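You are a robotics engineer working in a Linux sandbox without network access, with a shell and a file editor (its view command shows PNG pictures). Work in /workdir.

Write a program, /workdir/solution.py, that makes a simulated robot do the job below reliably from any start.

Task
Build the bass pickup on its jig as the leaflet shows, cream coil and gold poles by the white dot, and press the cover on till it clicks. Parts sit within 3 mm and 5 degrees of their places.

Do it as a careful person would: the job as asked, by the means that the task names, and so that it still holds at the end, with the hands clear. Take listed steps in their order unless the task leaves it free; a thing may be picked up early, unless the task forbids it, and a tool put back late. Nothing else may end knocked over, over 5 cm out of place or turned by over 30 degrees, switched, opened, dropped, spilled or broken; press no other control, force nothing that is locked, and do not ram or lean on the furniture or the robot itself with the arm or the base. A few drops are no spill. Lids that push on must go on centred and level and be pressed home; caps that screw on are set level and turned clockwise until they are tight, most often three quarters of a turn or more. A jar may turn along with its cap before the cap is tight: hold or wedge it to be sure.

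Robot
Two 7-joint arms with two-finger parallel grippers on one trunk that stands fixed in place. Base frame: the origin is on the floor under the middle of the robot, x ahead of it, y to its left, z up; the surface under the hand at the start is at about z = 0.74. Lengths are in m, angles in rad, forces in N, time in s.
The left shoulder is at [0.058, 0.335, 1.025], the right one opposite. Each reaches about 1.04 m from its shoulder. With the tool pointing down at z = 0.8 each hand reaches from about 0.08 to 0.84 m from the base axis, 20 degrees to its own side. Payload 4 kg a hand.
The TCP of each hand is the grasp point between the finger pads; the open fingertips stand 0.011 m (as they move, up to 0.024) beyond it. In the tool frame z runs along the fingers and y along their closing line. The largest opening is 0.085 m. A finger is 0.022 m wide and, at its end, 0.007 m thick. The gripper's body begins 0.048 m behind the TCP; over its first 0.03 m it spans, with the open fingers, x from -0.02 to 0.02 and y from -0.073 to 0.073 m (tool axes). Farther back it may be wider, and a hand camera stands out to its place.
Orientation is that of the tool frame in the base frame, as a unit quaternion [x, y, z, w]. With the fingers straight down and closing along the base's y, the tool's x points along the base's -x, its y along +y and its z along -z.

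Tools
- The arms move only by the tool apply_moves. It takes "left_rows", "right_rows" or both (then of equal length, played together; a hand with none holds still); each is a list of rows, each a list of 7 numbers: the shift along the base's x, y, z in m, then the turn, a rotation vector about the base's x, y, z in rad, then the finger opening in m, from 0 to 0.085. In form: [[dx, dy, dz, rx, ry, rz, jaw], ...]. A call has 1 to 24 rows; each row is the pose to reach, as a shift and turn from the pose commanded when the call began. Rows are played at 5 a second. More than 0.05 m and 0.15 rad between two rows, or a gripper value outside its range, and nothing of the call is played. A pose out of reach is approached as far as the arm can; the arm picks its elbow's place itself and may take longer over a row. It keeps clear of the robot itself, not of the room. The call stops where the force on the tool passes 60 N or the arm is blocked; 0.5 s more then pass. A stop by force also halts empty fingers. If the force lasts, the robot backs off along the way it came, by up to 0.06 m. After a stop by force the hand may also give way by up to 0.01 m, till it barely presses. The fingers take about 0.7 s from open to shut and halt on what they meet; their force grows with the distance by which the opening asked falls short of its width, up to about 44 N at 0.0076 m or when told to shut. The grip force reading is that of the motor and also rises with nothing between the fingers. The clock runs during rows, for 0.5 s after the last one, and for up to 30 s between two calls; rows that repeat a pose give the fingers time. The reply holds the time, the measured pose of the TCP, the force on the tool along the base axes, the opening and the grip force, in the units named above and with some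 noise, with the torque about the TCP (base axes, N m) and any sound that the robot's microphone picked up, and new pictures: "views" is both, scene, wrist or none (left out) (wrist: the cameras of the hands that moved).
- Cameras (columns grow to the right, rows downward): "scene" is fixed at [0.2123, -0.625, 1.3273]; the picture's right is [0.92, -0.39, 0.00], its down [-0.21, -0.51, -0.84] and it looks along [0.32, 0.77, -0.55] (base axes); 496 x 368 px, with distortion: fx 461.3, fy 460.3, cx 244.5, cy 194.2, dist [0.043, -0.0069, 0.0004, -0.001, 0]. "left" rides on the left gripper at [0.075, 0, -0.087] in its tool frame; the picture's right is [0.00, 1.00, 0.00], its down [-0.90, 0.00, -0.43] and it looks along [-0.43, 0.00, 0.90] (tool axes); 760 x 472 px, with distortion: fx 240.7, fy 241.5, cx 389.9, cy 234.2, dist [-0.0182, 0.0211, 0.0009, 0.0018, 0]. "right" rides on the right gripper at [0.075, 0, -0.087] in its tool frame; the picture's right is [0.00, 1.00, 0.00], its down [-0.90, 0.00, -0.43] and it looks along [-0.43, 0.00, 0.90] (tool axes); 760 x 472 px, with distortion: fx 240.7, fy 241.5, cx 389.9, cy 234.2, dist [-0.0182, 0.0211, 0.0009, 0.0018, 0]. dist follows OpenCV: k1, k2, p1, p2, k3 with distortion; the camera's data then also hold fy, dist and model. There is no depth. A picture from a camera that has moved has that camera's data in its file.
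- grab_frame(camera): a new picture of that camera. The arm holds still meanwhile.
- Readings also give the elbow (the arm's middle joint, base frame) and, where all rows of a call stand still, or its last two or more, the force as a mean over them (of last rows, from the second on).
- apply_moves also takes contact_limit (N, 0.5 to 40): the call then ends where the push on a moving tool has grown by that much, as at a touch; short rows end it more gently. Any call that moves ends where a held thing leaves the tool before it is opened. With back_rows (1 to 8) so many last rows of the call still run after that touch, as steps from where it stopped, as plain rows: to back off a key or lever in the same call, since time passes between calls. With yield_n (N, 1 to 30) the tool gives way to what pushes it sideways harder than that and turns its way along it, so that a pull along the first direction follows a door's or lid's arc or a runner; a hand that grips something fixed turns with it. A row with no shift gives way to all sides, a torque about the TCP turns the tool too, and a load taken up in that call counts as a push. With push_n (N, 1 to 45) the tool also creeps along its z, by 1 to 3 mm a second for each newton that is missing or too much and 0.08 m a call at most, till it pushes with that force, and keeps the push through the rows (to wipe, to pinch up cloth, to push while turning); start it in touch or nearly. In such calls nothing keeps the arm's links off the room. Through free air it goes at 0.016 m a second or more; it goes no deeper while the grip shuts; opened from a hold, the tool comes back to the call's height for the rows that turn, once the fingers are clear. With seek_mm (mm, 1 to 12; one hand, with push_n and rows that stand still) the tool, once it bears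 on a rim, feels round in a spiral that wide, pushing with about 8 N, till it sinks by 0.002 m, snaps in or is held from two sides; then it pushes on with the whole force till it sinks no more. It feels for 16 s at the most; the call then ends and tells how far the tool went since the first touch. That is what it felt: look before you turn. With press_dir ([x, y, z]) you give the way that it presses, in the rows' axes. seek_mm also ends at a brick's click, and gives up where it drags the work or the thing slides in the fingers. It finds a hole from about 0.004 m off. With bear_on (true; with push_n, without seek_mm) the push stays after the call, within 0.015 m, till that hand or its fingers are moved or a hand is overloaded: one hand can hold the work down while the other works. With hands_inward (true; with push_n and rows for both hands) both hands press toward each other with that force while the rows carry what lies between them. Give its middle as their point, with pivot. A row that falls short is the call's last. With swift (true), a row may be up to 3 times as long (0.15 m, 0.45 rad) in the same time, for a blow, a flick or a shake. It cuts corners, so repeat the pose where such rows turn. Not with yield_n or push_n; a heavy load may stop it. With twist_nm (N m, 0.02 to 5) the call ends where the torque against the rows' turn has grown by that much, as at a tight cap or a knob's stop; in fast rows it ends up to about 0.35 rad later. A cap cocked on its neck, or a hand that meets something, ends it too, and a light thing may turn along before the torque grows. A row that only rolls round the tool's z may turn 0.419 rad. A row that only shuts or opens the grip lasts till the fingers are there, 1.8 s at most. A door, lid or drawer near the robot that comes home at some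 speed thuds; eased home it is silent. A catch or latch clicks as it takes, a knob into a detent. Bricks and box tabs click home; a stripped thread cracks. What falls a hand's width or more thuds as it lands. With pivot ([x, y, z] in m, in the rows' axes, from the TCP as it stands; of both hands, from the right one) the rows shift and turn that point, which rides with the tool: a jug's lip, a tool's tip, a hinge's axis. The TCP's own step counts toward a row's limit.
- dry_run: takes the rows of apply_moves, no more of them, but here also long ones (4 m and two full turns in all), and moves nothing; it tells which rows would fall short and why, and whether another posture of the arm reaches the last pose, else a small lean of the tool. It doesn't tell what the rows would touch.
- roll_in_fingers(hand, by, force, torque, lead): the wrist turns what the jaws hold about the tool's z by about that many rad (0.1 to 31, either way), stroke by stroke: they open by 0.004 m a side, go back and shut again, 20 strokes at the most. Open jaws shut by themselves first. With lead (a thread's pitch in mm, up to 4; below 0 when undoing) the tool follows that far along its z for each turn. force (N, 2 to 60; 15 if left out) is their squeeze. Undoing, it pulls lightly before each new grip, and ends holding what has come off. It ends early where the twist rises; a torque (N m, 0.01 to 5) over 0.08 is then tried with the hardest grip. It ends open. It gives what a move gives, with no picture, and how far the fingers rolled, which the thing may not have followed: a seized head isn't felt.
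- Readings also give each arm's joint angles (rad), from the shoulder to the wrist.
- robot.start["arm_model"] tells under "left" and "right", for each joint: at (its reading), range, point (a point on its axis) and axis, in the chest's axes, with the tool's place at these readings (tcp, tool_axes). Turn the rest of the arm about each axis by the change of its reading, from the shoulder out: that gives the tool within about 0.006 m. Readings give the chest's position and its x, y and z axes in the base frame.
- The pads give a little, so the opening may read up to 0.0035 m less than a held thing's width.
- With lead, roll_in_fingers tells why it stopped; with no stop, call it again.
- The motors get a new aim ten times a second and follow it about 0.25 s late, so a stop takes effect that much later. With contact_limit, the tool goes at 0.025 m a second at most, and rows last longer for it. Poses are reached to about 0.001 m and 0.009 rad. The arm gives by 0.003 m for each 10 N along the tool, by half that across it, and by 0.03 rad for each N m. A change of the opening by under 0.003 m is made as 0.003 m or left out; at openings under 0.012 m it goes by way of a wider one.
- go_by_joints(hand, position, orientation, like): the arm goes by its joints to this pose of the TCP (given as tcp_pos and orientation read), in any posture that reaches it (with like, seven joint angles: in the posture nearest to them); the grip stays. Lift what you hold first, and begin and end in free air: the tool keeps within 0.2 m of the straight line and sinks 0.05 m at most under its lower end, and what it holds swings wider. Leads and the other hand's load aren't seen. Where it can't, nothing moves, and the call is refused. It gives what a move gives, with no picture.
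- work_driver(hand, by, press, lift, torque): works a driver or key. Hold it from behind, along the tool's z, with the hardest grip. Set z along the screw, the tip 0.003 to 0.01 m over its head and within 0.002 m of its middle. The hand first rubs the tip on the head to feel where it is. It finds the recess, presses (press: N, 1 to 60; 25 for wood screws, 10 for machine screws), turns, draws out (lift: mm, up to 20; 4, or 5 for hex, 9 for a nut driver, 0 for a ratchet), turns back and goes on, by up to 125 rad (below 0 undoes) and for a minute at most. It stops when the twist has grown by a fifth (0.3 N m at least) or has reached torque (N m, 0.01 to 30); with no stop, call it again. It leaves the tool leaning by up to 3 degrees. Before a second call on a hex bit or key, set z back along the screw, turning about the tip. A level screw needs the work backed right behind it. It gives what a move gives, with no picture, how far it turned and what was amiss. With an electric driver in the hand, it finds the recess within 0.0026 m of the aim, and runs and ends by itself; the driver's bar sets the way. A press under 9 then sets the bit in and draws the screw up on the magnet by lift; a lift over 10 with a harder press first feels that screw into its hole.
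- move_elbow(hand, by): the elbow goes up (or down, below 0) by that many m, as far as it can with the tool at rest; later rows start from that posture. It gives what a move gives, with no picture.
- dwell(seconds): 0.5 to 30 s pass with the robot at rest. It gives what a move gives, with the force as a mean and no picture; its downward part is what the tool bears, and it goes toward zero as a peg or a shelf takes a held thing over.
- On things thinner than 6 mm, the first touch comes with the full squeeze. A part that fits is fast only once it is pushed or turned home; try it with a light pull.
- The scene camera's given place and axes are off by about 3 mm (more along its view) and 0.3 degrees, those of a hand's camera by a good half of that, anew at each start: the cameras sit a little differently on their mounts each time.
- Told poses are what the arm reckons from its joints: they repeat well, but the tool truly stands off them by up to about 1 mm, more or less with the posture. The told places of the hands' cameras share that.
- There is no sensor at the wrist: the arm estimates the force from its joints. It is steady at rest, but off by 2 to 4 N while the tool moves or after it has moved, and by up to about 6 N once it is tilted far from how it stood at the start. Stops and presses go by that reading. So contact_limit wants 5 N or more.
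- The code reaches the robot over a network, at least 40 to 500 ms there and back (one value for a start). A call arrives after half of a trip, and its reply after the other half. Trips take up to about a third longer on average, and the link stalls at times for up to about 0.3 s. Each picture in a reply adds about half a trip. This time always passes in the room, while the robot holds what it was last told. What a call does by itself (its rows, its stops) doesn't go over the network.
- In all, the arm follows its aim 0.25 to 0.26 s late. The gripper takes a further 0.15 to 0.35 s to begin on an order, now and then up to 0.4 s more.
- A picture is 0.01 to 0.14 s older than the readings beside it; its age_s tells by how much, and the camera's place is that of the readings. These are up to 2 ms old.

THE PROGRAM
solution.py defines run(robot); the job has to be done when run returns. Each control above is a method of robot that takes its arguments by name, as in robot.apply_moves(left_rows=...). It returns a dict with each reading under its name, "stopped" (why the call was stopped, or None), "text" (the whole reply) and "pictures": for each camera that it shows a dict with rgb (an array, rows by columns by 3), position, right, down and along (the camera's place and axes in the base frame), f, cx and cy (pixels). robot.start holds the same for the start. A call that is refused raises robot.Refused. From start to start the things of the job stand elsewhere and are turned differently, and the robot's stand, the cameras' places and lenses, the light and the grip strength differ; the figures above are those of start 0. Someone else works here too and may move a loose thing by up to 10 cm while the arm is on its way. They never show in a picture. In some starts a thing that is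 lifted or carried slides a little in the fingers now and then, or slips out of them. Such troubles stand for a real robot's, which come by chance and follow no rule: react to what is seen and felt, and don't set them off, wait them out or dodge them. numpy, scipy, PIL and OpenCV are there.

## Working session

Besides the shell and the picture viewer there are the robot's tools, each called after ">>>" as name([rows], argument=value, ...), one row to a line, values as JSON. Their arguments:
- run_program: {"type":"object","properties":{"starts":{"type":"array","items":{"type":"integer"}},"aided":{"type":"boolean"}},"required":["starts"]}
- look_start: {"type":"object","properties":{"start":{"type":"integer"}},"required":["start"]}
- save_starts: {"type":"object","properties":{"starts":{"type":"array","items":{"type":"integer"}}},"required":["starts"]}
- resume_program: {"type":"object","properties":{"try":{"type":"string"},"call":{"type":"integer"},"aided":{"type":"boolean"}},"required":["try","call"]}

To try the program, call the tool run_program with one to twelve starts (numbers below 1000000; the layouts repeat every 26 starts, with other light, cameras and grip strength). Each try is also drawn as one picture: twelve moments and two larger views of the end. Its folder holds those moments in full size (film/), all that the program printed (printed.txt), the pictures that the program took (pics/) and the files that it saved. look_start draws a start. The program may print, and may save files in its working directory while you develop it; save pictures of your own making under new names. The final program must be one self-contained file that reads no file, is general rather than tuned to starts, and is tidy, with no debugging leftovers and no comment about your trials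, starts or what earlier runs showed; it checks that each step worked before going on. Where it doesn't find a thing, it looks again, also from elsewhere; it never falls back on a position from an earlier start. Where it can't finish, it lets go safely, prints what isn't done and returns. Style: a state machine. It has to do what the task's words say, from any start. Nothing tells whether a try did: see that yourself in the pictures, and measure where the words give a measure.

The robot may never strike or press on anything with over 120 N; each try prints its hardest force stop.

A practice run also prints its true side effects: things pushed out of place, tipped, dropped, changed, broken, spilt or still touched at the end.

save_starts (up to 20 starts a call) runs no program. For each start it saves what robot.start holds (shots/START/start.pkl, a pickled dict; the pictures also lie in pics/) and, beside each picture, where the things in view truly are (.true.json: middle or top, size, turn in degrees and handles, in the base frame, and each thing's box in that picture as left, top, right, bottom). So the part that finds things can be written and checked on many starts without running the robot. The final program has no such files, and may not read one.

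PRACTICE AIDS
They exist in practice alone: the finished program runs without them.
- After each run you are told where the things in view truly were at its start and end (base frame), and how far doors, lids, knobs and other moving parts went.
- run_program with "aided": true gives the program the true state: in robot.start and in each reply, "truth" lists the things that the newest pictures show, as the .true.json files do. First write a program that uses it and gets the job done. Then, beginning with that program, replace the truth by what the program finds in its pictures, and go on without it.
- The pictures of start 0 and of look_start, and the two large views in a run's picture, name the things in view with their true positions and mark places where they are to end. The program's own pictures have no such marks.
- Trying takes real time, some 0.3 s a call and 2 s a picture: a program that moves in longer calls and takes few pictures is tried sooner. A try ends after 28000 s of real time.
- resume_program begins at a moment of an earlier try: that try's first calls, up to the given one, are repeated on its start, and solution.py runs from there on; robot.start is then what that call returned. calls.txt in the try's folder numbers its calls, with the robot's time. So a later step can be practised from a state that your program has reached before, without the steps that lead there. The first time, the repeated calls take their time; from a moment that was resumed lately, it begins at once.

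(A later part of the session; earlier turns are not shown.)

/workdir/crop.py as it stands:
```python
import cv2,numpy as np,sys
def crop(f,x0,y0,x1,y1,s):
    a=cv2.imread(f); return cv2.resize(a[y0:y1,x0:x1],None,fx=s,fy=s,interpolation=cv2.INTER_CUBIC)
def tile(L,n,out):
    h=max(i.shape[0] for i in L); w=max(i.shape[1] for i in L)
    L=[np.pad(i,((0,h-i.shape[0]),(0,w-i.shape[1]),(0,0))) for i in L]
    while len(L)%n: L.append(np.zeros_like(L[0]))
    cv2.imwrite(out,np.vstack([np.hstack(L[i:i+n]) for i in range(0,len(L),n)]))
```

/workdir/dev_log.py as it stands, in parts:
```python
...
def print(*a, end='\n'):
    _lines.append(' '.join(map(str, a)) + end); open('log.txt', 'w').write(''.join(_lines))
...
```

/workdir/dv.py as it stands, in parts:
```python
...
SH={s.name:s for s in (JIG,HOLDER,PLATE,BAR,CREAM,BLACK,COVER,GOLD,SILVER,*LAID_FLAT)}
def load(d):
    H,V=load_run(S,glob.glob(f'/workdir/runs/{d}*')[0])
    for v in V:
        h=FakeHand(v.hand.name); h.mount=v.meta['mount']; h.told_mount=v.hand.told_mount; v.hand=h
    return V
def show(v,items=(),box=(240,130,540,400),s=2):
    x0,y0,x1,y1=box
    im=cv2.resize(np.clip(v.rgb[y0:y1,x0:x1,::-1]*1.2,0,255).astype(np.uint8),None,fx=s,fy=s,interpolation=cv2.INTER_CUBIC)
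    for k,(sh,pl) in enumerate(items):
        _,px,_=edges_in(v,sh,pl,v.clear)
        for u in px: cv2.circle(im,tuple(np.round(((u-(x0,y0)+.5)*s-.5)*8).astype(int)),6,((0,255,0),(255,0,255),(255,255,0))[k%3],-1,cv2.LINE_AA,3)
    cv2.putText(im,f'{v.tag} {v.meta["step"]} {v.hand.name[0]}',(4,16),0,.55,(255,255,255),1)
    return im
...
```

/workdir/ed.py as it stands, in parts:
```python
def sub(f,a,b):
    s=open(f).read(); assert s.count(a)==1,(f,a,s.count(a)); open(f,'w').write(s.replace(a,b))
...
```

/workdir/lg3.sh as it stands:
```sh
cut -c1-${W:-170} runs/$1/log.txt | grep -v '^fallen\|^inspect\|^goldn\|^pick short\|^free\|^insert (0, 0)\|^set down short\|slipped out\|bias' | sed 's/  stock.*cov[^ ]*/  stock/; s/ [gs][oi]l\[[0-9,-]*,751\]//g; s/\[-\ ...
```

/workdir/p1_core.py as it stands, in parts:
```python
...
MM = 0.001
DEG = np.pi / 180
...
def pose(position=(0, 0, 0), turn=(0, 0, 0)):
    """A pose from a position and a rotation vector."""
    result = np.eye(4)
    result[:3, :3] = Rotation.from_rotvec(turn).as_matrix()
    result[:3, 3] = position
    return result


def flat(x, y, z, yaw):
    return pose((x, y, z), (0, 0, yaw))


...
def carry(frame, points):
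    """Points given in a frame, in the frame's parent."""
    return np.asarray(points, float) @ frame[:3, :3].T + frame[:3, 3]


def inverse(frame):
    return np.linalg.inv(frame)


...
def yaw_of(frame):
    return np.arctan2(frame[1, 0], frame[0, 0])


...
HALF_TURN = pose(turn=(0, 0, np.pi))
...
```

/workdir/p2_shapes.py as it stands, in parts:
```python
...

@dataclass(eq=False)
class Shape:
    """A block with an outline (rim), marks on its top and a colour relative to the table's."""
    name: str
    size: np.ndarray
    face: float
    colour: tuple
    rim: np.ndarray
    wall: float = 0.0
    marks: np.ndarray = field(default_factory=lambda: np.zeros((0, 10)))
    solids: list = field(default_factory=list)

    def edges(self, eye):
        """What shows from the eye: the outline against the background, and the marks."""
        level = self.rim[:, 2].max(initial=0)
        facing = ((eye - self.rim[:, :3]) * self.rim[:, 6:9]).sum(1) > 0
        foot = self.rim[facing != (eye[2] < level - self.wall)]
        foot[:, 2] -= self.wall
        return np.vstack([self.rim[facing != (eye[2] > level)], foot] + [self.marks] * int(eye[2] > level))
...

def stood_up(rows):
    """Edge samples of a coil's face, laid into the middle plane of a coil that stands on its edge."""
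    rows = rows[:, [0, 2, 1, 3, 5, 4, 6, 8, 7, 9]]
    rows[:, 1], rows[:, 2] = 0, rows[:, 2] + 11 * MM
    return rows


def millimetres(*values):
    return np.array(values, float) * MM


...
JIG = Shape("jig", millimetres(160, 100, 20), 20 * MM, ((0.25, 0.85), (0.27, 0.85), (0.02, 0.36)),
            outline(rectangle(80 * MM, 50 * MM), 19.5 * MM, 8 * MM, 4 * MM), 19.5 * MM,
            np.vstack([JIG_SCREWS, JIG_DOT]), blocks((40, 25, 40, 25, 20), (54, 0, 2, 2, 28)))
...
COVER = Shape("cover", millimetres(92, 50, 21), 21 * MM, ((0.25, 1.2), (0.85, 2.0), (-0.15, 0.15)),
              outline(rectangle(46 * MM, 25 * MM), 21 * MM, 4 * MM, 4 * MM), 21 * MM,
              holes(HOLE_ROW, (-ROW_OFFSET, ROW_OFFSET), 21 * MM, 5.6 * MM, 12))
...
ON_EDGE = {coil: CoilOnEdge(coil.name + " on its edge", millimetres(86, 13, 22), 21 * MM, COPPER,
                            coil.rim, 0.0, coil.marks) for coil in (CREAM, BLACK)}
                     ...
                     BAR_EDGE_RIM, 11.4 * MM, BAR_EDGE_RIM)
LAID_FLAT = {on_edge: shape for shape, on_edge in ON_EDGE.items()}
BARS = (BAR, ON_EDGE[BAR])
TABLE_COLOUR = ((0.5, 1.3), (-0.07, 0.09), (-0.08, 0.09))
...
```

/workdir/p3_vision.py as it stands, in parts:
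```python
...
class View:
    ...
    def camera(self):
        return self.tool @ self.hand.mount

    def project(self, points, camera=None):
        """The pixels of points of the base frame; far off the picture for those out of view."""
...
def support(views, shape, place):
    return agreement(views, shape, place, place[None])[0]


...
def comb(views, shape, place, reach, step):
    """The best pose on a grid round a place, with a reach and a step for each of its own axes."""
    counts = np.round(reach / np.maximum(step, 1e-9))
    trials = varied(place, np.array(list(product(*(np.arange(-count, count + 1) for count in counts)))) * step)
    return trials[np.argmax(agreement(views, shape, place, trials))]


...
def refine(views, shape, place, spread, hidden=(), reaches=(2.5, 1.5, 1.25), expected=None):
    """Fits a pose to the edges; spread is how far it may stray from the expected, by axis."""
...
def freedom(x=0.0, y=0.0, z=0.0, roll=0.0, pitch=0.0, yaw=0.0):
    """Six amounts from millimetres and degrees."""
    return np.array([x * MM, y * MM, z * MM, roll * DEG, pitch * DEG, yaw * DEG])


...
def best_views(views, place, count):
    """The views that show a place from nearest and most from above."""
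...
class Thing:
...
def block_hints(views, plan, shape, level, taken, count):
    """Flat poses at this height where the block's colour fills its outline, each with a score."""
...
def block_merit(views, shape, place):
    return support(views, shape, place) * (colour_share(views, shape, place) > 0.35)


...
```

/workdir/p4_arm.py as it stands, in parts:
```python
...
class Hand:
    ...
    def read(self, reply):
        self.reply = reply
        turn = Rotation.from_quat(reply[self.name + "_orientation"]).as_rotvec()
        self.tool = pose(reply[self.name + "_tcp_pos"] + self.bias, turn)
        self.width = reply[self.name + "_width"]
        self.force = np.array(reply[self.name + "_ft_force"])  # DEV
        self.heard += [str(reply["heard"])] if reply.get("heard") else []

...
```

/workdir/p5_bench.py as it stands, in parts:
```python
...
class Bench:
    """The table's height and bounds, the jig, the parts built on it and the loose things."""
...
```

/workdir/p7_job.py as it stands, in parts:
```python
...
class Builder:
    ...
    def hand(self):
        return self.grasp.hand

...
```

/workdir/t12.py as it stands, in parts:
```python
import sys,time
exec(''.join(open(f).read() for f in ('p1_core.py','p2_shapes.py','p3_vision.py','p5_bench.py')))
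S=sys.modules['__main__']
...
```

>>> run_program(starts=[104,105,112])

```text
start 104: the program ran to its end; ended at 618 s after 246 calls; force stops 0; side effects: none; picture: runs/035_start104/film.png
truly, at the start (base frame, m): brass base plate middle [0.43, 0.239, 0.749], turned 160.0 degrees; ferrite bar middle [0.404, 0.07, 0.743], turned 92.0 degrees; cream coil middle [0.607, 0.268, 0.746], turned 177.0 degrees; black coil middle [0.713, 0.117, 0.746], turned 52.0 degrees; gold pole piece middle [0.686, -0.168, 0.751], turned -69.0 degrees; gold pole piece middle [0.398, -0.053, 0.751], turned 13.0 degrees; gold pole piece middle [0.526, 0.172, 0.751], turned -147.0 degrees; gold pole piece middle [0.492, 0.006, 0.751], turned -131.0 degrees; silver pole piece middle [0.645, 0.078, 0.751], turned -160.0 degrees; silver pole piece middle [0.52, -0.202, 0.751], turned -104.0 degrees; silver pole piece middle [0.47, -0.202, 0.751], turned 155.0 degrees; silver pole piece middle [0.464, 0.068, 0.751], turned 156.0 degrees; pickup cover middle [0.71, -0.058, 0.751], turned 178.0 degrees; pole holder middle [0.573, -0.13, 0.747], turned 0.0 degrees; switch tip middle [0.521, -0.5, 0.806], turned -90.0 degrees; knurled nut middle [0.521, -0.5, 0.791], turned -90.0 degrees
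truly, at the end (base frame, m): brass base plate middle [0.589, 0.035, 0.769], turned 90.0 degrees; cream coil middle [0.577, 0.035, 0.774], turned 90.0 degrees; black coil middle [0.6, 0.035, 0.774], turned 90.0 degrees; gold pole piece middle [0.577, 0.045, 0.773], turned -45.0 degrees; gold pole piece middle [0.577, 0.007, 0.773], turned -5.0 degrees; gold pole piece middle [0.577, 0.064, 0.773], turned -167.0 degrees; gold pole piece middle [0.577, 0.025, 0.773], turned -141.0 degrees; silver pole piece middle [0.6, 0.064, 0.773], turned 99.0 degrees; silver pole piece middle [0.6, 0.044, 0.773], turned -89.0 degrees; silver pole piece middle [0.6, 0.007, 0.773], turned 161.0 degrees; silver pole piece middle [0.6, 0.026, 0.773], turned 166.0 degrees; pickup cover middle [0.589, 0.035, 0.773], turned -90.0 degrees; switch tip middle [0.521, -0.5, 0.806], turned -90.0 degrees; knurled nut middle [0.521, -0.5, 0.791], turned -90.0 degrees; new panel middle [0.529, -0.555, 0.784], turned -82.0 degrees; black knob middle [0.537, -0.608, 0.805], turned -90.0 degrees
base plate: slipped out of the fingers
base plate: slipped out of the fingers
base plate: is not on its seat
The pickup is built and its cover has clicked home.

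start 105: the program ran to its end; ended at 544 s after 244 calls; force stops 0; side effects: none; picture: runs/035_start105/film.png
truly, at the start (base frame, m): brass base plate middle [0.469, 0.155, 0.749], turned -113.0 degrees; ferrite bar middle [0.598, -0.01, 0.743], turned -6.0 degrees; cream coil middle [0.596, 0.274, 0.746], turned -119.0 degrees; black coil middle [0.719, 0.192, 0.746], turned 154.0 degrees; gold pole piece middle [0.726, -0.019, 0.751], turned 32.0 degrees; gold pole piece middle [0.582, 0.018, 0.751], turned 68.0 degrees; gold pole piece middle [0.494, -0.033, 0.751], turned 32.0 degrees; gold pole piece middle [0.447, -0.062, 0.751], turned 63.0 degrees; silver pole piece middle [0.523, 0.039, 0.751], turned 100.0 degrees; silver pole piece middle [0.557, 0.088, 0.751], turned -9.0 degrees; silver pole piece middle [0.535, -0.118, 0.751], turned -66.0 degrees; silver pole piece middle [0.627, -0.001, 0.756], turned 74.0 degrees; pickup cover middle [0.773, -0.159, 0.751], turned 10.0 degrees; pole holder middle [0.623, -0.08, 0.747], turned 0.0 degrees; switch tip middle [0.571, -0.45, 0.806], turned -90.0 degrees; knurled nut middle [0.571, -0.45, 0.791], turned -90.0 degrees
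truly, at the end (base frame, m): brass base plate middle [0.638, 0.085, 0.769], turned -90.0 degrees; cream coil middle [0.626, 0.085, 0.774], turned -90.0 degrees; black coil middle [0.649, 0.085, 0.774], turned 90.0 degrees; gold pole piece middle [0.626, 0.095, 0.773], turned 95.0 degrees; gold pole piece middle [0.626, 0.113, 0.773], turned 132.0 degrees; gold pole piece middle [0.625, 0.075, 0.773], turned 42.0 degrees; gold pole piece middle [0.625, 0.056, 0.773], turned 71.0 degrees; silver pole piece middle [0.649, 0.076, 0.773], turned 113.0 degrees; silver pole piece middle [0.649, 0.094, 0.773], turned -81.0 degrees; silver pole piece middle [0.649, 0.114, 0.773], turned 22.0 degrees; silver pole piece middle [0.649, 0.057, 0.773], turned 78.0 degrees; pickup cover middle [0.638, 0.085, 0.773], turned 90.0 degrees; switch tip middle [0.571, -0.45, 0.806], turned -90.0 degrees; knurled nut middle [0.571, -0.45, 0.791], turned -90.0 degrees; black knob middle [0.578, -0.499, 0.805], turned -90.0 degrees; knurled nut middle [0.578, -0.499, 0.791], turned -90.0 degrees
The pickup is built and its cover has clicked home.

start 112: the program ran to its end; ended at 596 s after 254 calls; force stops 0; side effects: none; picture: runs/035_start112/film.png
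truly, at the start (base frame, m): brass base plate middle [0.455, 0.304, 0.749], turned -74.0 degrees; ferrite bar middle [0.543, 0.237, 0.743], turned -100.0 degrees; cream coil middle [0.616, 0.325, 0.746], turned -92.0 degrees; black coil middle [0.701, 0.159, 0.746], turned 57.0 degrees; gold pole piece middle [0.476, 0.115, 0.751], turned 20.0 degrees; gold pole piece middle [0.32, -0.039, 0.751], turned -44.0 degrees; gold pole piece middle [0.438, -0.212, 0.751], turned 101.0 degrees; gold pole piece middle [0.553, -0.174, 0.751], turned -106.0 degrees; silver pole piece middle [0.517, 0.221, 0.745], turned 85.0 degrees; silver pole piece middle [0.429, 0.095, 0.751], turned 55.0 degrees; silver pole piece middle [0.381, 0.136, 0.751], turned -14.0 degrees; silver pole piece middle [0.731, -0.049, 0.751], turned 113.0 degrees; pickup cover middle [0.704, -0.117, 0.751], turned 89.0 degrees; pole holder middle [0.573, -0.08, 0.747], turned 0.0 degrees; switch tip middle [0.521, -0.45, 0.806], turned -90.0 degrees; knurled nut middle [0.521, -0.45, 0.791], turned -90.0 degrees
truly, at the end (base frame, m): brass base plate middle [0.589, 0.085, 0.769], turned -90.0 degrees; cream coil middle [0.578, 0.085, 0.774], turned -90.0 degrees; black coil middle [0.6, 0.085, 0.774], turned 90.0 degrees; gold pole piece middle [0.578, 0.076, 0.773], turned 8.0 degrees; gold pole piece middle [0.577, 0.057, 0.773], turned -17.0 degrees; gold pole piece middle [0.577, 0.095, 0.773], turned 140.0 degrees; gold pole piece middle [0.578, 0.114, 0.773], turned -93.0 degrees; silver pole piece middle [0.599, 0.094, 0.773], turned 60.0 degrees; silver pole piece middle [0.6, 0.076, 0.773], turned 45.0 degrees; silver pole piece middle [0.6, 0.057, 0.773], turned -16.0 degrees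; silver pole piece middle [0.599, 0.113, 0.773], turned 131.0 degrees; pickup cover middle [0.589, 0.085, 0.773], turned 90.0 degrees; switch tip middle [0.521, -0.45, 0.806], turned -90.0 degrees; knurled nut middle [0.521, -0.45, 0.791], turned -90.0 degrees; black knob middle [0.528, -0.499, 0.805], turned -90.0 degrees; knurled nut middle [0.528, -0.499, 0.791], turned -90.0 degrees
cream coil: not where it was
silver pole: out of reach that way
silver pole: slipped out of the fingers
The pickup is built and its cover has clicked home.
```

```bash
cd /workdir; cat > t40.py <<'E'
import sys
args=sys.argv[1:]; sys.argv=sys.argv[:1]
exec(open('dv.py').read().split("if __name__")[0])
V=load(args[0])[int(args[1]):int(args[2])]
p=millimetres(*map(float,args[3:6]))
B=best_views(V,pose(p),10); ims=[]
for v in B:
    u=v.project(p).astype(int); x0,y0=np.clip(u[0]-90,0,580),np.clip(u[1]-90,0,292)
    ims.append(show(v,box=(x0,y0,x0+180,y0+180),s=2))
print(len(B),[np.round((v.camera[:3,3]-p)*1e3).tolist() for v in B])
tile(ims,5,'/workdir/v/'+(args[6] if len(args)>6 else 'a')+'.png')
E
python - <<'E'
import pickle
L=pickle.load(open('/workdir/runs/034_start1070/views.pkl','rb'))
for i,l in enumerate(L[220:270]):
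    t=[x for x in (l['truth'] or []) if 'cover' in str(x.get('name',x))]
    print(i+220,l['tag'],l['step'],t[:1] if i%6==0 else len(t))
E
```

```text
220 inspect 11 [{'name': 'pickup cover', 'centre': [0.763, -0.186, 0.751], 'size': [0.092, 0.05, 0.021], 'yaw': 44.0, 'tilt': 0, 'foot_top_z': [0.74, 0.761]}]
221 align 11 1
222 check 11 0
223 check 11 0
224 inspect 12 0
225 check 12 0
226 check 12 []
227 check 12 0
228 check 12 0
229 check 12 0
230 check 12 0
231 survey 12 0
232 survey 12 []
233 survey 12 0
234 survey 12 0
235 survey 12 0
236 survey 12 0
237 survey 12 0
238 survey 12 []
239 survey 12 0
240 survey 12 0
241 survey 12 0
242 survey 12 0
243 survey 12 0
244 survey 12 []
245 survey 12 0
246 survey 12 0
247 survey 12 0
248 survey 12 0
249 survey 12 0
250 survey 12 []
251 survey 12 0
252 survey 12 0
253 survey 12 0
254 survey 12 0
255 survey 12 0
256 survey 12 []
257 survey 12 0
258 survey 12 0
259 survey 12 0
260 survey 12 0
261 survey 12 0
262 survey 12 []
263 survey 12 0
264 survey 12 0
265 survey 12 0
266 survey 12 0
267 survey 12 0
268 survey 12 []
269 survey 12 0
```

```bash
cd /workdir; python t40.py 034_start1070 224 280 760 20 750 a; python t40.py 034_start1075 205 260 743 -54 765 b; bash lg3.sh 032_start1061 | tail -8; grep -l "cover: not in sight" runs/*/log.txt
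```

```text
10 [[-68.0, -34.0, 174.0], [-68.0, -34.0, 174.0], [-68.0, -34.0, 174.0], [-67.0, -35.0, 174.0], [-87.0, -15.0, 174.0], [-87.0, 26.0, 174.0], [-87.0, 26.0, 174.0], [-88.0, 27.0, 174.0], [-69.0, -75.0, 175.0], [-130.0, 59.0, 199.0]]
10 [[-52.0, 1.0, 152.0], [-51.0, 38.0, 158.0], [-51.0, 39.0, 158.0], [-110.0, -28.0, 182.0], [-111.0, -29.0, 182.0], [-140.0, -20.0, 152.0], [-141.0, 19.0, 158.0], [-141.0, 19.0, 158.0], [-136.0, 52.0, 177.0], [-137.0, -85.0, 183.0]]
cover: not in sight
  stock pol[573,-130,747]
cover: not in sight
  stock pol[573,-130,747]
cover: not in sight
  stock pol[573,-130,747]
cover: not in sight
Stopped (not in sight). Not done: cover, pressing the cover home
runs/016_start7/log.txt
runs/032_start1061/log.txt
runs/034_start1070/log.txt
runs/034_start1075/log.txt
```

View /workdir/v/a.png

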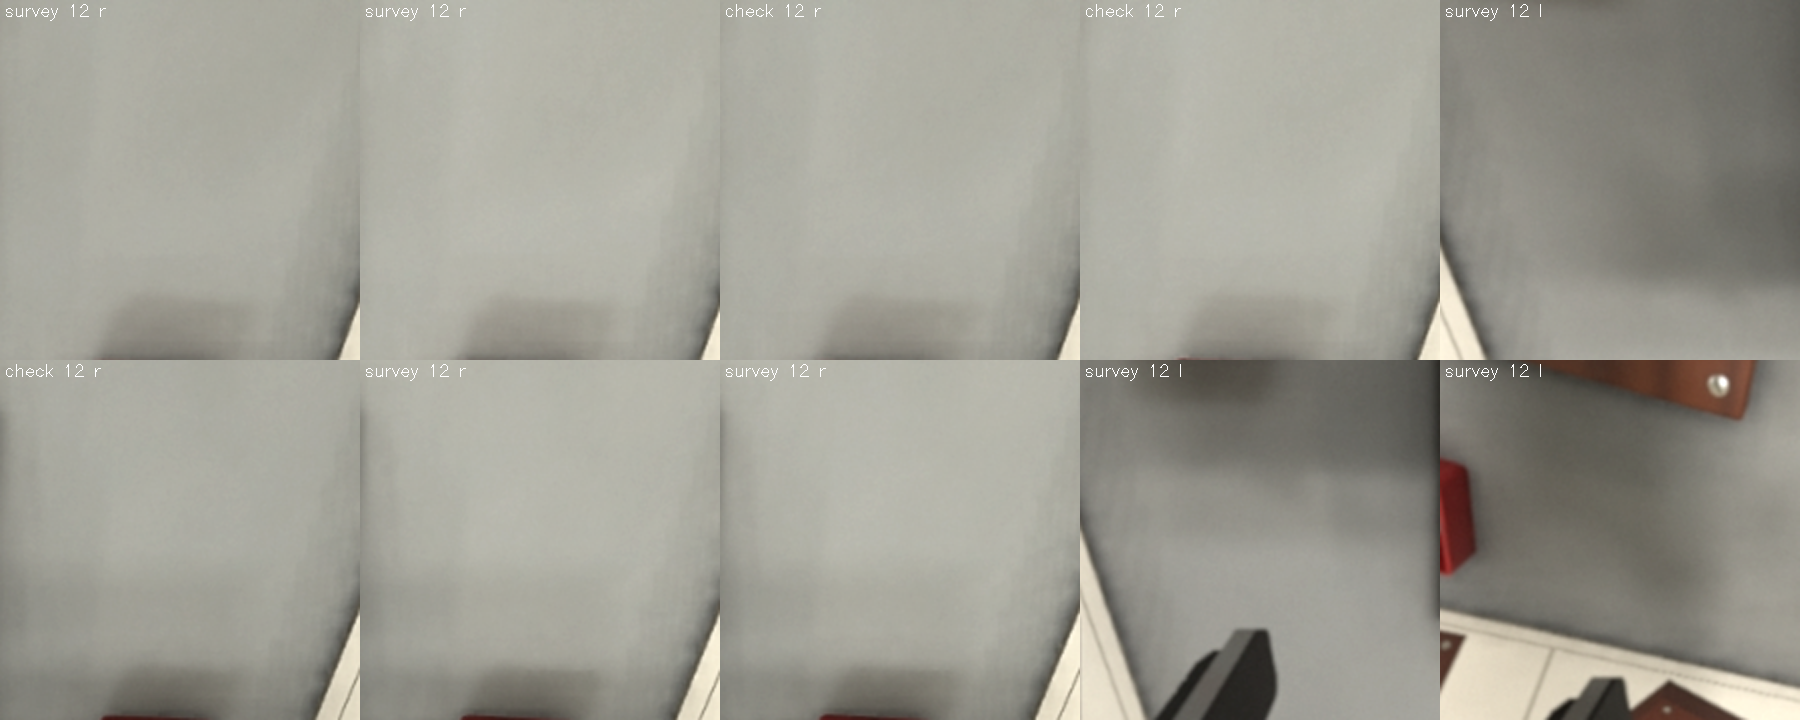

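View /workdir/v/b.png

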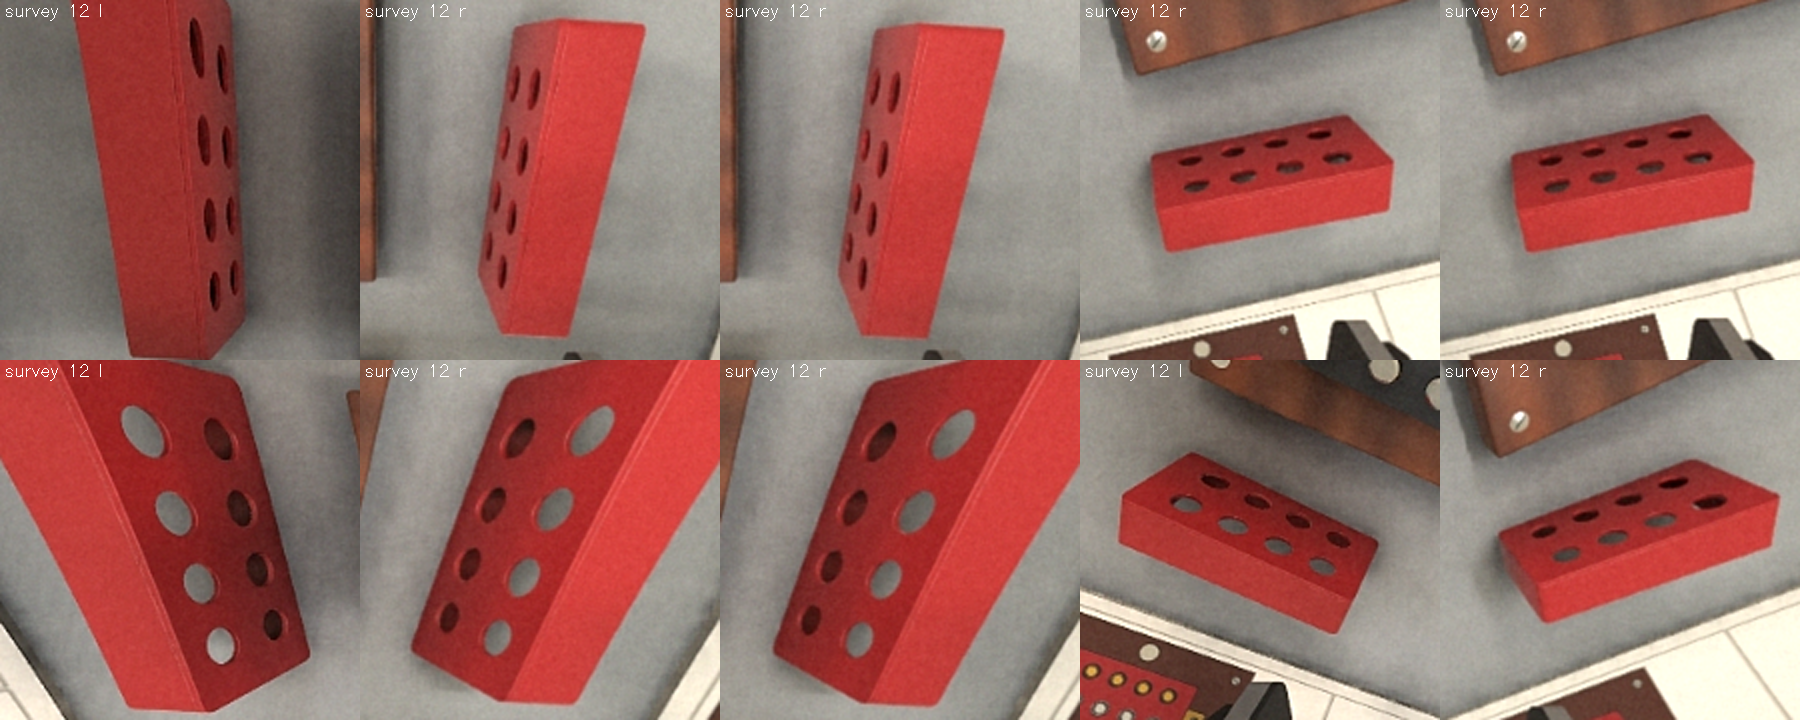

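```bash
cd /workdir; python t40.py 034_start1070 224 280 760 125 750 a; cat har_edge.py inj_edge.py; cat t25.py t29.py t24.py
```

```text
10 [[-130.0, -46.0, 199.0], [-155.0, 72.0, 200.0], [-182.0, 6.0, 201.0], [-156.0, -126.0, 199.0], [-130.0, 155.0, 199.0], [-182.0, -118.0, 199.0], [-129.0, -206.0, 198.0], [-274.0, -45.0, 215.0], [-182.0, 208.0, 200.0], [-325.0, 207.0, 215.0]]

_MOUNTS = {'left': [[-0.00039419152851639656, -0.9005269374121146, -0.43480004554760077, 0.07855913230194035], [0.9999939430438218, -0.0018585623469053682, 0.0029427235126462605, -0.0010512180566933525], [-0.0034581047855814393, -0.4347962519860992, 0.90052221558945, -0.08796643845690809], [0.0, 0.0, 0.0, 1.0]], 'right': [[0.003243836858773355, -0.9042782145416793, -0.4269313624316514, 0.07524124181319446], [0.9999928015436167, 0.002092983552648629, 0.0031648508331765563, -0.0010771856000601392], [-0.001968345341036318, -0.4269385554446457, 0.9042784944315868, -0.08629118911873268], [0.0, 0.0, 0.0, 1.0]]}
_JIG = [[0.0010247280778026835, -0.9999994749660455, 0.0, 0.5883863334654182], [0.9999994749660455, 0.0010247280778026835, 0.0, -0.0155799061637952], [0.0, 0.0, 1.0, 0.740499999999978], [0.0, 0.0, 0.0, 1.0]]
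_BUILT = [[[0.004149478455114257, -0.9999913908772166, -2.117070484952006e-14, 0.5883744492340681], [0.999991390877217, 0.0041494784551142595, 1.9089937995134414e-12, -0.01576599833927857], [-1.908889517367776e-12, -2.909185123035334e-14, 1.0, 0.7605000002491747], [0.0, 0.0, 0.0, 1.0]], [[-0.0005176471093422854, -0.9999998660207262, 0.0, 0.5891617475178945], [0.9999998660207262, -0.0005176471093422858, 0.0, -0.015936623859867674], [0.0, 0.0, 1.0, 0.7619999999999779], [0.0, 0.0, 0.0, 1.0]]]
def run(robot):
    b = Builder(robot)
    for hand, bias in zip(b.hands, ((0.3, -0.3, 0.2), (-0.3, 0.3, -0.2))):
        hand.mount = np.array(_MOUNTS[hand.name]); hand.correct(millimetres(*bias))
    b.bench.floor = 0.7405
    b.bench.jig = Thing(JIG, np.array(_JIG))
    b.bench.built = [Thing(s.shape, np.array(p)) for s, p in zip(STEPS, _BUILT)]
    state = b.survey
    t0 = robot.start['time']
    while state and len(b.bench.built) < 3 and max(h.reply['time'] for h in b.hands) < t0 + 200:
        state = state()
    _print(''.join(_lines)[-1500:])
_lg = Builder.let_go
def _l(self, margin):
    righting = self.held.shape in LAID_FLAT
    if righting: self.hand.view()
    _lg(self, margin)
    if righting: self.hand.view()
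Builder.let_go = _l

_align = Builder.align
# step, x, y offset from the jig's middle (mm), roll (deg), height of the foot above the seat (mm)
_SETS = [[(1, 0, 0, 55, 26), (2, -14.5, 2, 0, 11), (3, 14, 2.8, 0, 11)],
         [(1, 34, 0, 55, 22), (2, -11.3, 6, 0, 17), (3, 36, 0, 50, 24)],
         [(1, -75, 0, 55, 10), (2, -90, 0, 55, 10), (3, 11.3, -5, 0, 20)]]
_todo = []
def _al(self):
    if not _todo:
        _todo.extend([None] + _SETS[int(round(self.bench.jig.middle[1] * 20 - 0.7)) % 3])
    k = len(self.bench.built)
    for item in _todo[1:]:
        if item[0] == k:
            _todo.remove(item); hand = self.hand
            seat = self.seat().copy(); seat[:2, 3] = self.bench.jig.middle[:2] + millimetres(*item[1:3])
            level = raised(seat_pose(hand, self.held, seat), item[4] * MM)
            self.carry_to(raised(level, 0.02 * bool(item[3]) + 0.006))
            part = (level @ self.held.place)[:3, 3]
            axis = seat[:3, 0] * np.sign(seat[1, 0])
            tipped = pose(part, -axis * item[3] * DEG) @ shifted(level, -part)
            hand.move(raised(tipped, 0.006 + 0.014 * bool(item[3])), tipped)
            print('inject drop at', item)
            j = hand.jaw
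            hand.move(jaw=hand.width + 0.012)
            hand.move(shifted(hand.aim, -0.03 * hand.aim[:3, 2]))
            hand.move(raised(level, 0.03), jaw=j)
            break
    return _align(self)
Builder.align = _al
from dv import *
# stock at each survey of a run, against the truth
d=sys.argv[1]; V=load(d); last={w.hand.name:w.hand for w in V}
for v in V: v.hand=last[v.hand.name]
ends=[i for i in range(len(V)) if V[i].tag=='survey' and (i+1==len(V) or V[i+1].tag!='survey')] if len(sys.argv)<3 else eval('['+sys.argv[2]+']')
b=Bench()
for e in ends:
    m=V[e].meta; s=e-11
    while V[s-1].tag in('recover','check') and e-s<15: s-=1
    b.floor=m['floor']; b.jig=Thing(JIG,m['jig'][1]); b.built=[Thing(SH[a],p) for a,p in m['built']]
    if not b.foreign.any(): b.loose=[Thing(SH[a],p) for a,p in m['loose']]; b.find_bounds(V[:12])
    t=time.time(); b.take_stock(V[s:e+1],[x.shape for x in STEPS[len(b.built):]])
    T={}
    for v in V[s:e+1]:
        for x in v.meta['truth'] or []: T[(x['name'],tuple(np.round(x.get('centre',(0,0,0)),2)))]=x
    bad=[]
    for th in b.loose:
        key={"base plate":"plate"}.get(th.shape.name,th.shape.name).replace(" on its edge","")
        err=min([np.linalg.norm(x['centre']-th.middle) for x in T.values() if key in x['name'] and 'centre' in x] or [9])
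        if (err>2*MM and T) or th.shape in LAID_FLAT or tilt_of(th.place)>.02: bad.append(f'{th.shape.name}{np.round(th.middle*1e3)}/{tilt_of(th.place)/DEG:.0f} e{err*1e3:.1f}')
    print(e,len(b.loose),14-len(b.built)-len(b.loose),bad,round(time.time()-t))
from dv import *
import pickle
d=sys.argv[1]; V=load(d); i=int(sys.argv[2]); m=V[i].meta
st=pickle.load(open('shots/0/start.pkl','rb'))
class R: start=st
B=Builder(R); b=B.bench; b.floor=m['floor']; b.jig=Thing(JIG,m['jig'][1]); b.built=[Thing(SH[a],p) for a,p in m['built']]; b.loose=[Thing(SH[a],p) for a,p in m['loose']]
b.find_bounds([v for v in V[:i] if v.tag in('prepare','survey')][-12:])
th=b.parts(SH[sys.argv[3]])[0]; print(th.middle,tilt_of(th.place)/DEG)
ar=Surroundings(b,th); G=grasps_of(ar,B.hands,th); print(len(G),[(g.width,round(g.cost,1)) for g in G[:12]])
for g in G[:3]:
    h=in_jaws(th,g.tool); print(np.round(h.place,3)); print(free_spot(ar,B.hands,g,h))
from dv import *
# replan from the state of a view
d=sys.argv[1]; V=load(d); i=int(sys.argv[2]); m=V[i].meta
class H(Hand):
    def __init__(s,name): s.name=name; s.side=1 if name=='left' else -1; s.shoulder=np.array([.058,.335*s.side,1.025]); s.bias=np.zeros(3)
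import pickle
st=pickle.load(open('shots/0/start.pkl','rb'))
class R: start=st
B=Builder(R); b=B.bench; b.floor=m['floor']; b.jig=Thing(JIG,m['jig'][1]); b.built=[Thing(SH[a],p) for a,p in m['built']]; b.loose=[Thing(SH[a],p) for a,p in m['loose']]
b.find_bounds([v for v in V[:i] if v.tag in('prepare','survey')][-12:])
t=time.time(); r=B.choose(); k=B.grasp
print(r.__name__,round(time.time()-t,1))
if k: y,l,tw=k.hand.angles(k.tool); print(k.thing.shape.name,np.round(k.thing.middle*1e3),k.hand.name,'w',k.width,k.opening,'tool',np.round(k.tool[:3,3]*1e3),round(y/DEG),np.round(l/DEG),k.fits,round(k.cost,1),None if k.spot is None else np.round(k.spot[:3,3]*1e3))
```

View /workdir/v/a.png

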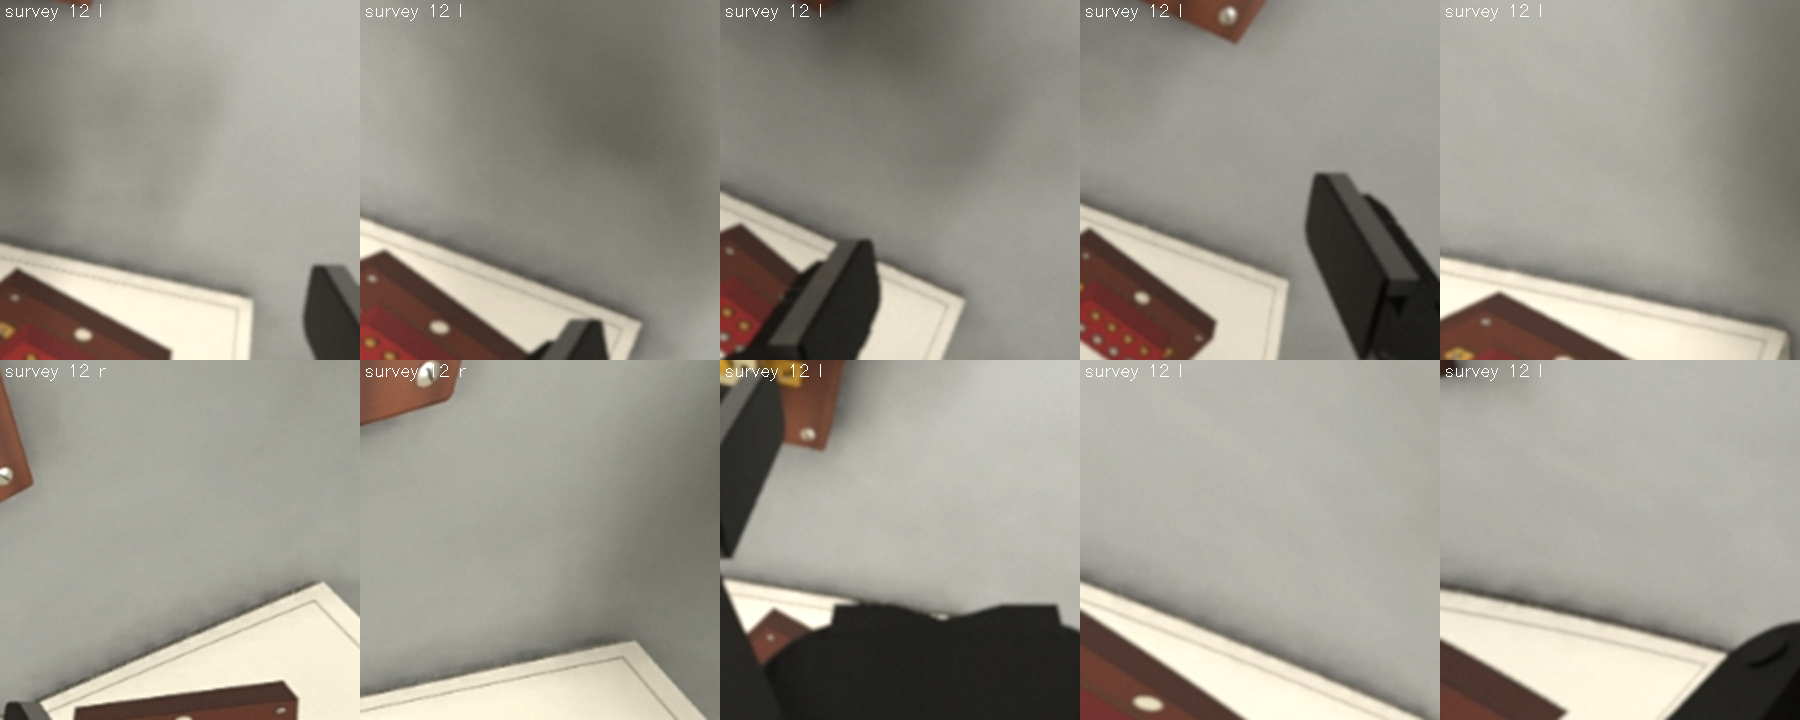

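```bash
cd /workdir; python t40.py 034_start1070 224 280 755 -85 750 a
```

```text
10 [[55.0, -55.0, 148.0], [-64.0, 30.0, 175.0], [-62.0, 70.0, 174.0], [-63.0, 71.0, 174.0], [-63.0, 71.0, 174.0], [-63.0, 71.0, 174.0], [-124.0, 4.0, 198.0], [-152.0, 8.0, 176.0], [-153.0, 51.0, 175.0], [-153.0, 51.0, 175.0]]
```

View /workdir/v/a.png

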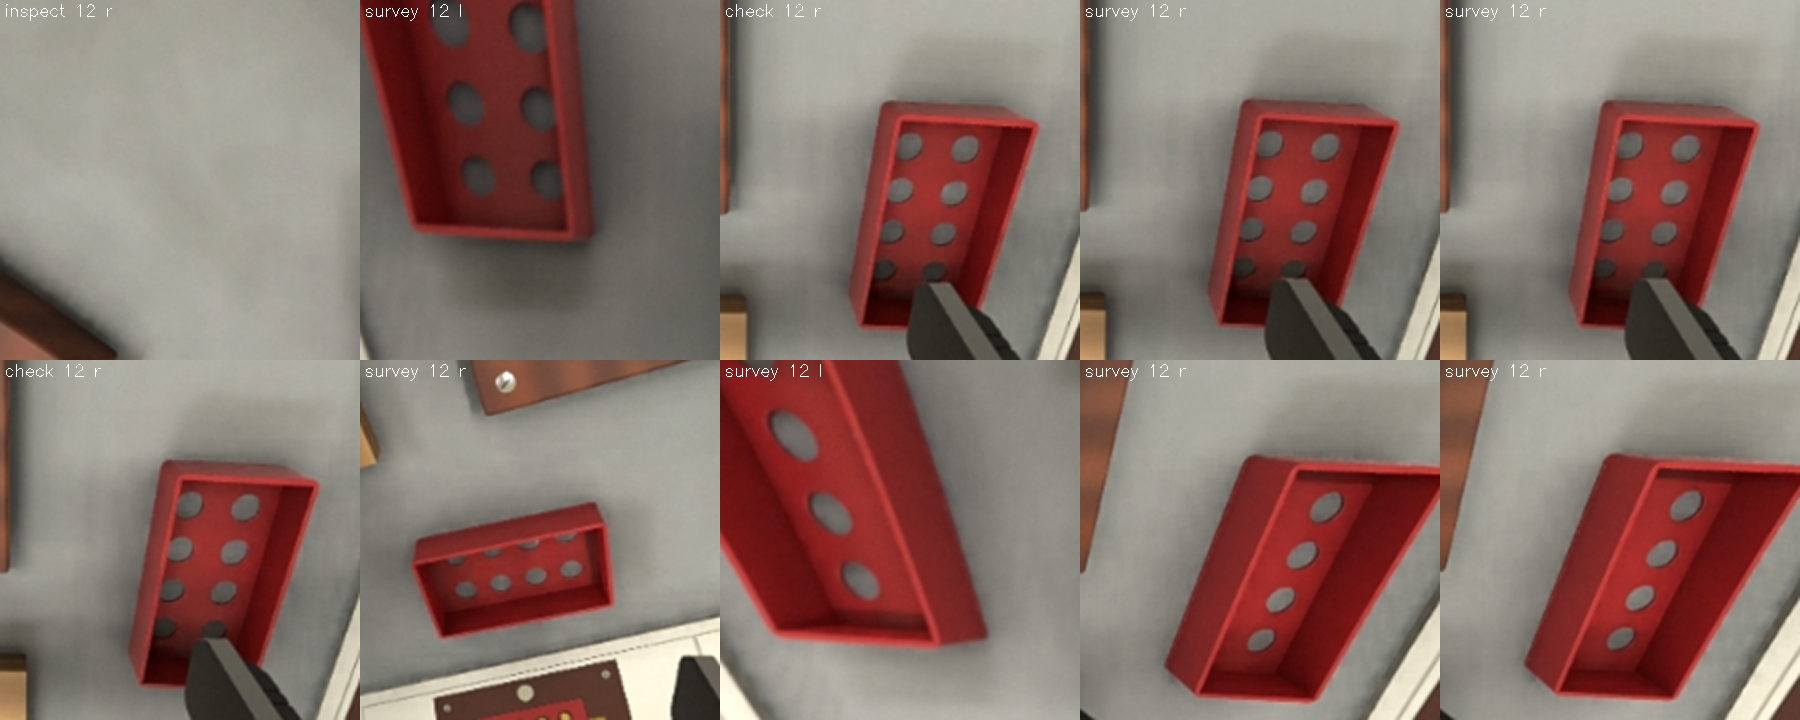

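```bash
cd /workdir; cat ed.py; python - <<'E'
from ed import *
sub('p2_shapes.py','''def stood_up(rows):''','''@dataclass(eq=False)
class OverturnedCover(Shape):
    """The cover on its side or on its back; usual is where its usual frame then lies."""
    usual: np.ndarray = None

    def edges(self, eye):
        """The outline, and the holes as far as they show from outside or through the open side."""
        eye = carry(inverse(self.usual), eye)
        rows = COVER.edges(eye)
        if eye[2] < 0:
            inner = COVER.marks - MM * np.eye(10)[2]
            crossing = inner[:, :2] + (eye[:2] - inner[:, :2]) * inner[:, 2:3] / (inner[:, 2:3] - eye[2])
            rows = np.vstack([rows, inner[(abs(crossing) < COVER.size[:2] / 2 - 3 * MM).all(1)]])
        turn = self.usual[:3, :3].T
        return np.hstack([carry(self.usual, rows[:, :3]), rows[:, 3:6] @ turn, rows[:, 6:9] @ turn, rows[:, 9:]])


def stood_up(rows):''')
sub('p2_shapes.py','''LAID_FLAT = {on_edge: shape for shape, on_edge in ON_EDGE.items()}
''','''ON_EDGE[COVER] = OverturnedCover("cover on its side", millimetres(92, 21, 50), 50 * MM, COVER.colour, COVER.rim,
                                 usual=pose(millimetres(0, -10.5, 25), (-np.pi / 2, 0, 0)))
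ON_BACK = OverturnedCover("cover on its back", COVER.size, COVER.face, COVER.colour, COVER.rim,
                          usual=pose(millimetres(0, 0, 21), (np.pi, 0, 0)))
LAID_FLAT = {ON_BACK: COVER} | {on_edge: shape for shape, on_edge in ON_EDGE.items()}
''')
E
cat > t41.py <<'E'
from dv import *
for d in ('034_start1070','034_start1075','032_start1061'):
    V=load(d); last={w.hand.name:w.hand for w in V}
    for v in V: v.hand=last[v.hand.name]
    ends=[i for i in range(len(V)) if V[i].tag=='survey' and V[i].meta['step']==12 and (i+1==len(V) or V[i+1].tag!='survey')]
    s=next(i for i in range(len(V)) if V[i].tag=='survey' and V[i].meta['step']==12)
    b=Bench(); m=V[s].meta; b.floor=m['floor']; b.jig=Thing(JIG,m['jig'][1]); b.built=[Thing(SH[a],p) for a,p in m['built']]
    W=V[s-4:s+12]
    for sh in (COVER,ON_EDGE[COVER],ON_BACK):
        H=block_hints(W,b.coarse,sh,b.floor,b.things,50)
        print(d,sh.name,[(round(float(a),2),np.round(p[:2,3]*1e3).astype(int).tolist()) for a,p in H[:4]])
        for a,p in H[:2]:
            out=[]
            for end in (np.eye(4),HALF_TURN):
                near=best_views(W,p,3)
                if not near: continue
                q=comb(near,sh,p@end,freedom(7.5,7.5,yaw=7.5),freedom(1.25,1.25,yaw=1.25)); q=refine(near,sh,q,freedom(2,2,yaw=2),reaches=(1.5,1.25))
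                out.append((np.round(q[:2,3]*1e3).astype(int).tolist(),round(yaw_of(q)/DEG),round(float(block_merit(near,sh,q)),2),round(float(support(best_views(W,q,8),sh,q)),2)))
            print('    ',out)
    del V,W
E
python t41.py
```

```text
def sub(f,a,b):
    s=open(f).read(); assert s.count(a)==1,(f,a,s.count(a)); open(f,'w').write(s.replace(a,b))
def between(f,a,b,new):
    s=open(f).read(); assert s.count(a)==1,(f,a,s.count(a)); i=s.index(a); j=s.index(b,i+len(a)) if b else len(s)
    open(f,'w').write(s[:i]+new+s[j:])
034_start1070 cover [(0.37, [752, -100]), (0.3, [890, -124]), (0.29, [930, 92])]
     [([751, -101], 87, 0.21, 0.2), ([751, -101], -93, 0.21, 0.2)]
     [([888, -120], 144, 0.11, 0.1), ([888, -120], -36, 0.11, 0.1)]
034_start1070 cover on its side [(0.27, [844, -110]), (0.24, [840, -86]), (0.23, [880, 92]), (0.23, [756, -92])]
     [([845, -108], 98, 0.13, 0.14), ([845, -110], -84, 0.21, 0.19)]
     [([849, -83], 161, -0.0, -0.06), ([839, -77], -15, -0.0, -0.06)]
034_start1070 cover on its back [(0.37, [752, -100]), (0.3, [890, -124]), (0.29, [930, 92])]
     [([746, -101], 87, 0.28, 0.25), ([746, -101], -93, 0.28, 0.25)]
     [([888, -118], 152, 0.09, 0.1), ([888, -118], -28, 0.09, 0.1)]
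034_start1075 cover [(0.56, [748, -54]), (0.31, [892, -106]), (0.29, [920, 108])]
     [([756, -55], 83, 0.16, 0.14), ([756, -55], -97, 0.16, 0.14)]
     [([885, -102], 150, 0.15, 0.11), ([885, -102], -30, 0.15, 0.11)]
034_start1075 cover on its side [(0.61, [742, -52]), (0.26, [850, -98]), (0.24, [838, -74]), (0.24, [868, 108])]
     [([743, -54], 86, 0.83, 0.82), ([743, -54], -94, 0.77, 0.68)]
     [([855, -91], 114, 0.16, 0.15), ([856, -93], -68, 0.19, 0.15)]
034_start1075 cover on its back [(0.56, [748, -54]), (0.31, [892, -106]), (0.29, [920, 108])]
     [([755, -54], 90, 0.17, 0.18), ([755, -54], -90, 0.17, 0.18)]
     [([884, -105], 147, 0.11, 0.11), ([884, -105], -33, 0.11, 0.11)]
032_start1061 cover [(0.67, [706, -28]), (0.31, [834, -74]), (0.27, [866, 154]), (0.18, [862, 120])]
     [([707, -28], 78, 0.96, 0.94), ([707, -28], -102, 0.96, 0.94)]
     [([831, -77], 97, 0.16, 0.13), ([831, -77], -83, 0.16, 0.13)]
032_start1061 cover on its side [(0.31, [790, -68]), (0.29, [688, -12]), (0.28, [824, 140]), (0.27, [704, -28])]
     [([798, -62], 92, 0.22, 0.2), ([799, -63], -89, 0.26, 0.28)]
     [([694, -21], 77, 0.28, 0.28), ([694, -21], -103, 0.39, 0.31)]
032_start1061 cover on its back [(0.67, [706, -28]), (0.31, [834, -74]), (0.27, [866, 154]), (0.18, [862, 120])]
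     [([707, -27], 78, 0.42, 0.49), ([707, -27], -102, 0.42, 0.49)]
     [([827, -78], 90, 0.3, 0.26), ([827, -78], -90, 0.3, 0.26)]
```

```bash
cd /workdir; cat > t42.py <<'E'
from dv import *
d='034_start1070'
V=load(d); last={w.hand.name:w.hand for w in V}
for v in V: v.hand=last[v.hand.name]
s=next(i for i in range(len(V)) if V[i].tag=='survey' and V[i].meta['step']==12)
W=V[s-4:s+12]; sh=ON_BACK
p=flat(.752,-.1,V[s].meta['floor'],87*DEG); near=best_views(W,p,3)
q=comb(near,sh,p,freedom(20,20,yaw=10),freedom(1.25,1.25,yaw=1.25)); q=refine(near,sh,q,freedom(2,2,yaw=2),reaches=(1.5,1.25))
print(np.round(q[:3,3]*1e3,1),yaw_of(q)/DEG,block_merit(near,sh,q),support(near,sh,q))
ims=[]
for v in best_views(W,q,4):
    u=v.project(q[:3,3]).astype(int); x0,y0=np.clip(u[0]-80,0,600),np.clip(u[1]-80,0,312)
    ims.append(show(v,[(sh,q)],box=(x0,y0,x0+160,y0+160),s=2.8))
tile(ims,4,'v/a.png')
E
python t42.py; grep -n "inject" runs/032_start1061/log.txt | tail -3
```

```text
[ 768.5 -102.3  739.9] 87.08133609706374 0.9313527166294638 0.9313527166294638
97:inject drop row 3 of 7 [549.  35. 818.]
142:inject drop row 3 of 7 [612.  69. 820.]
168:inject drop row 1 of 8 [677. -15. 819.]
```

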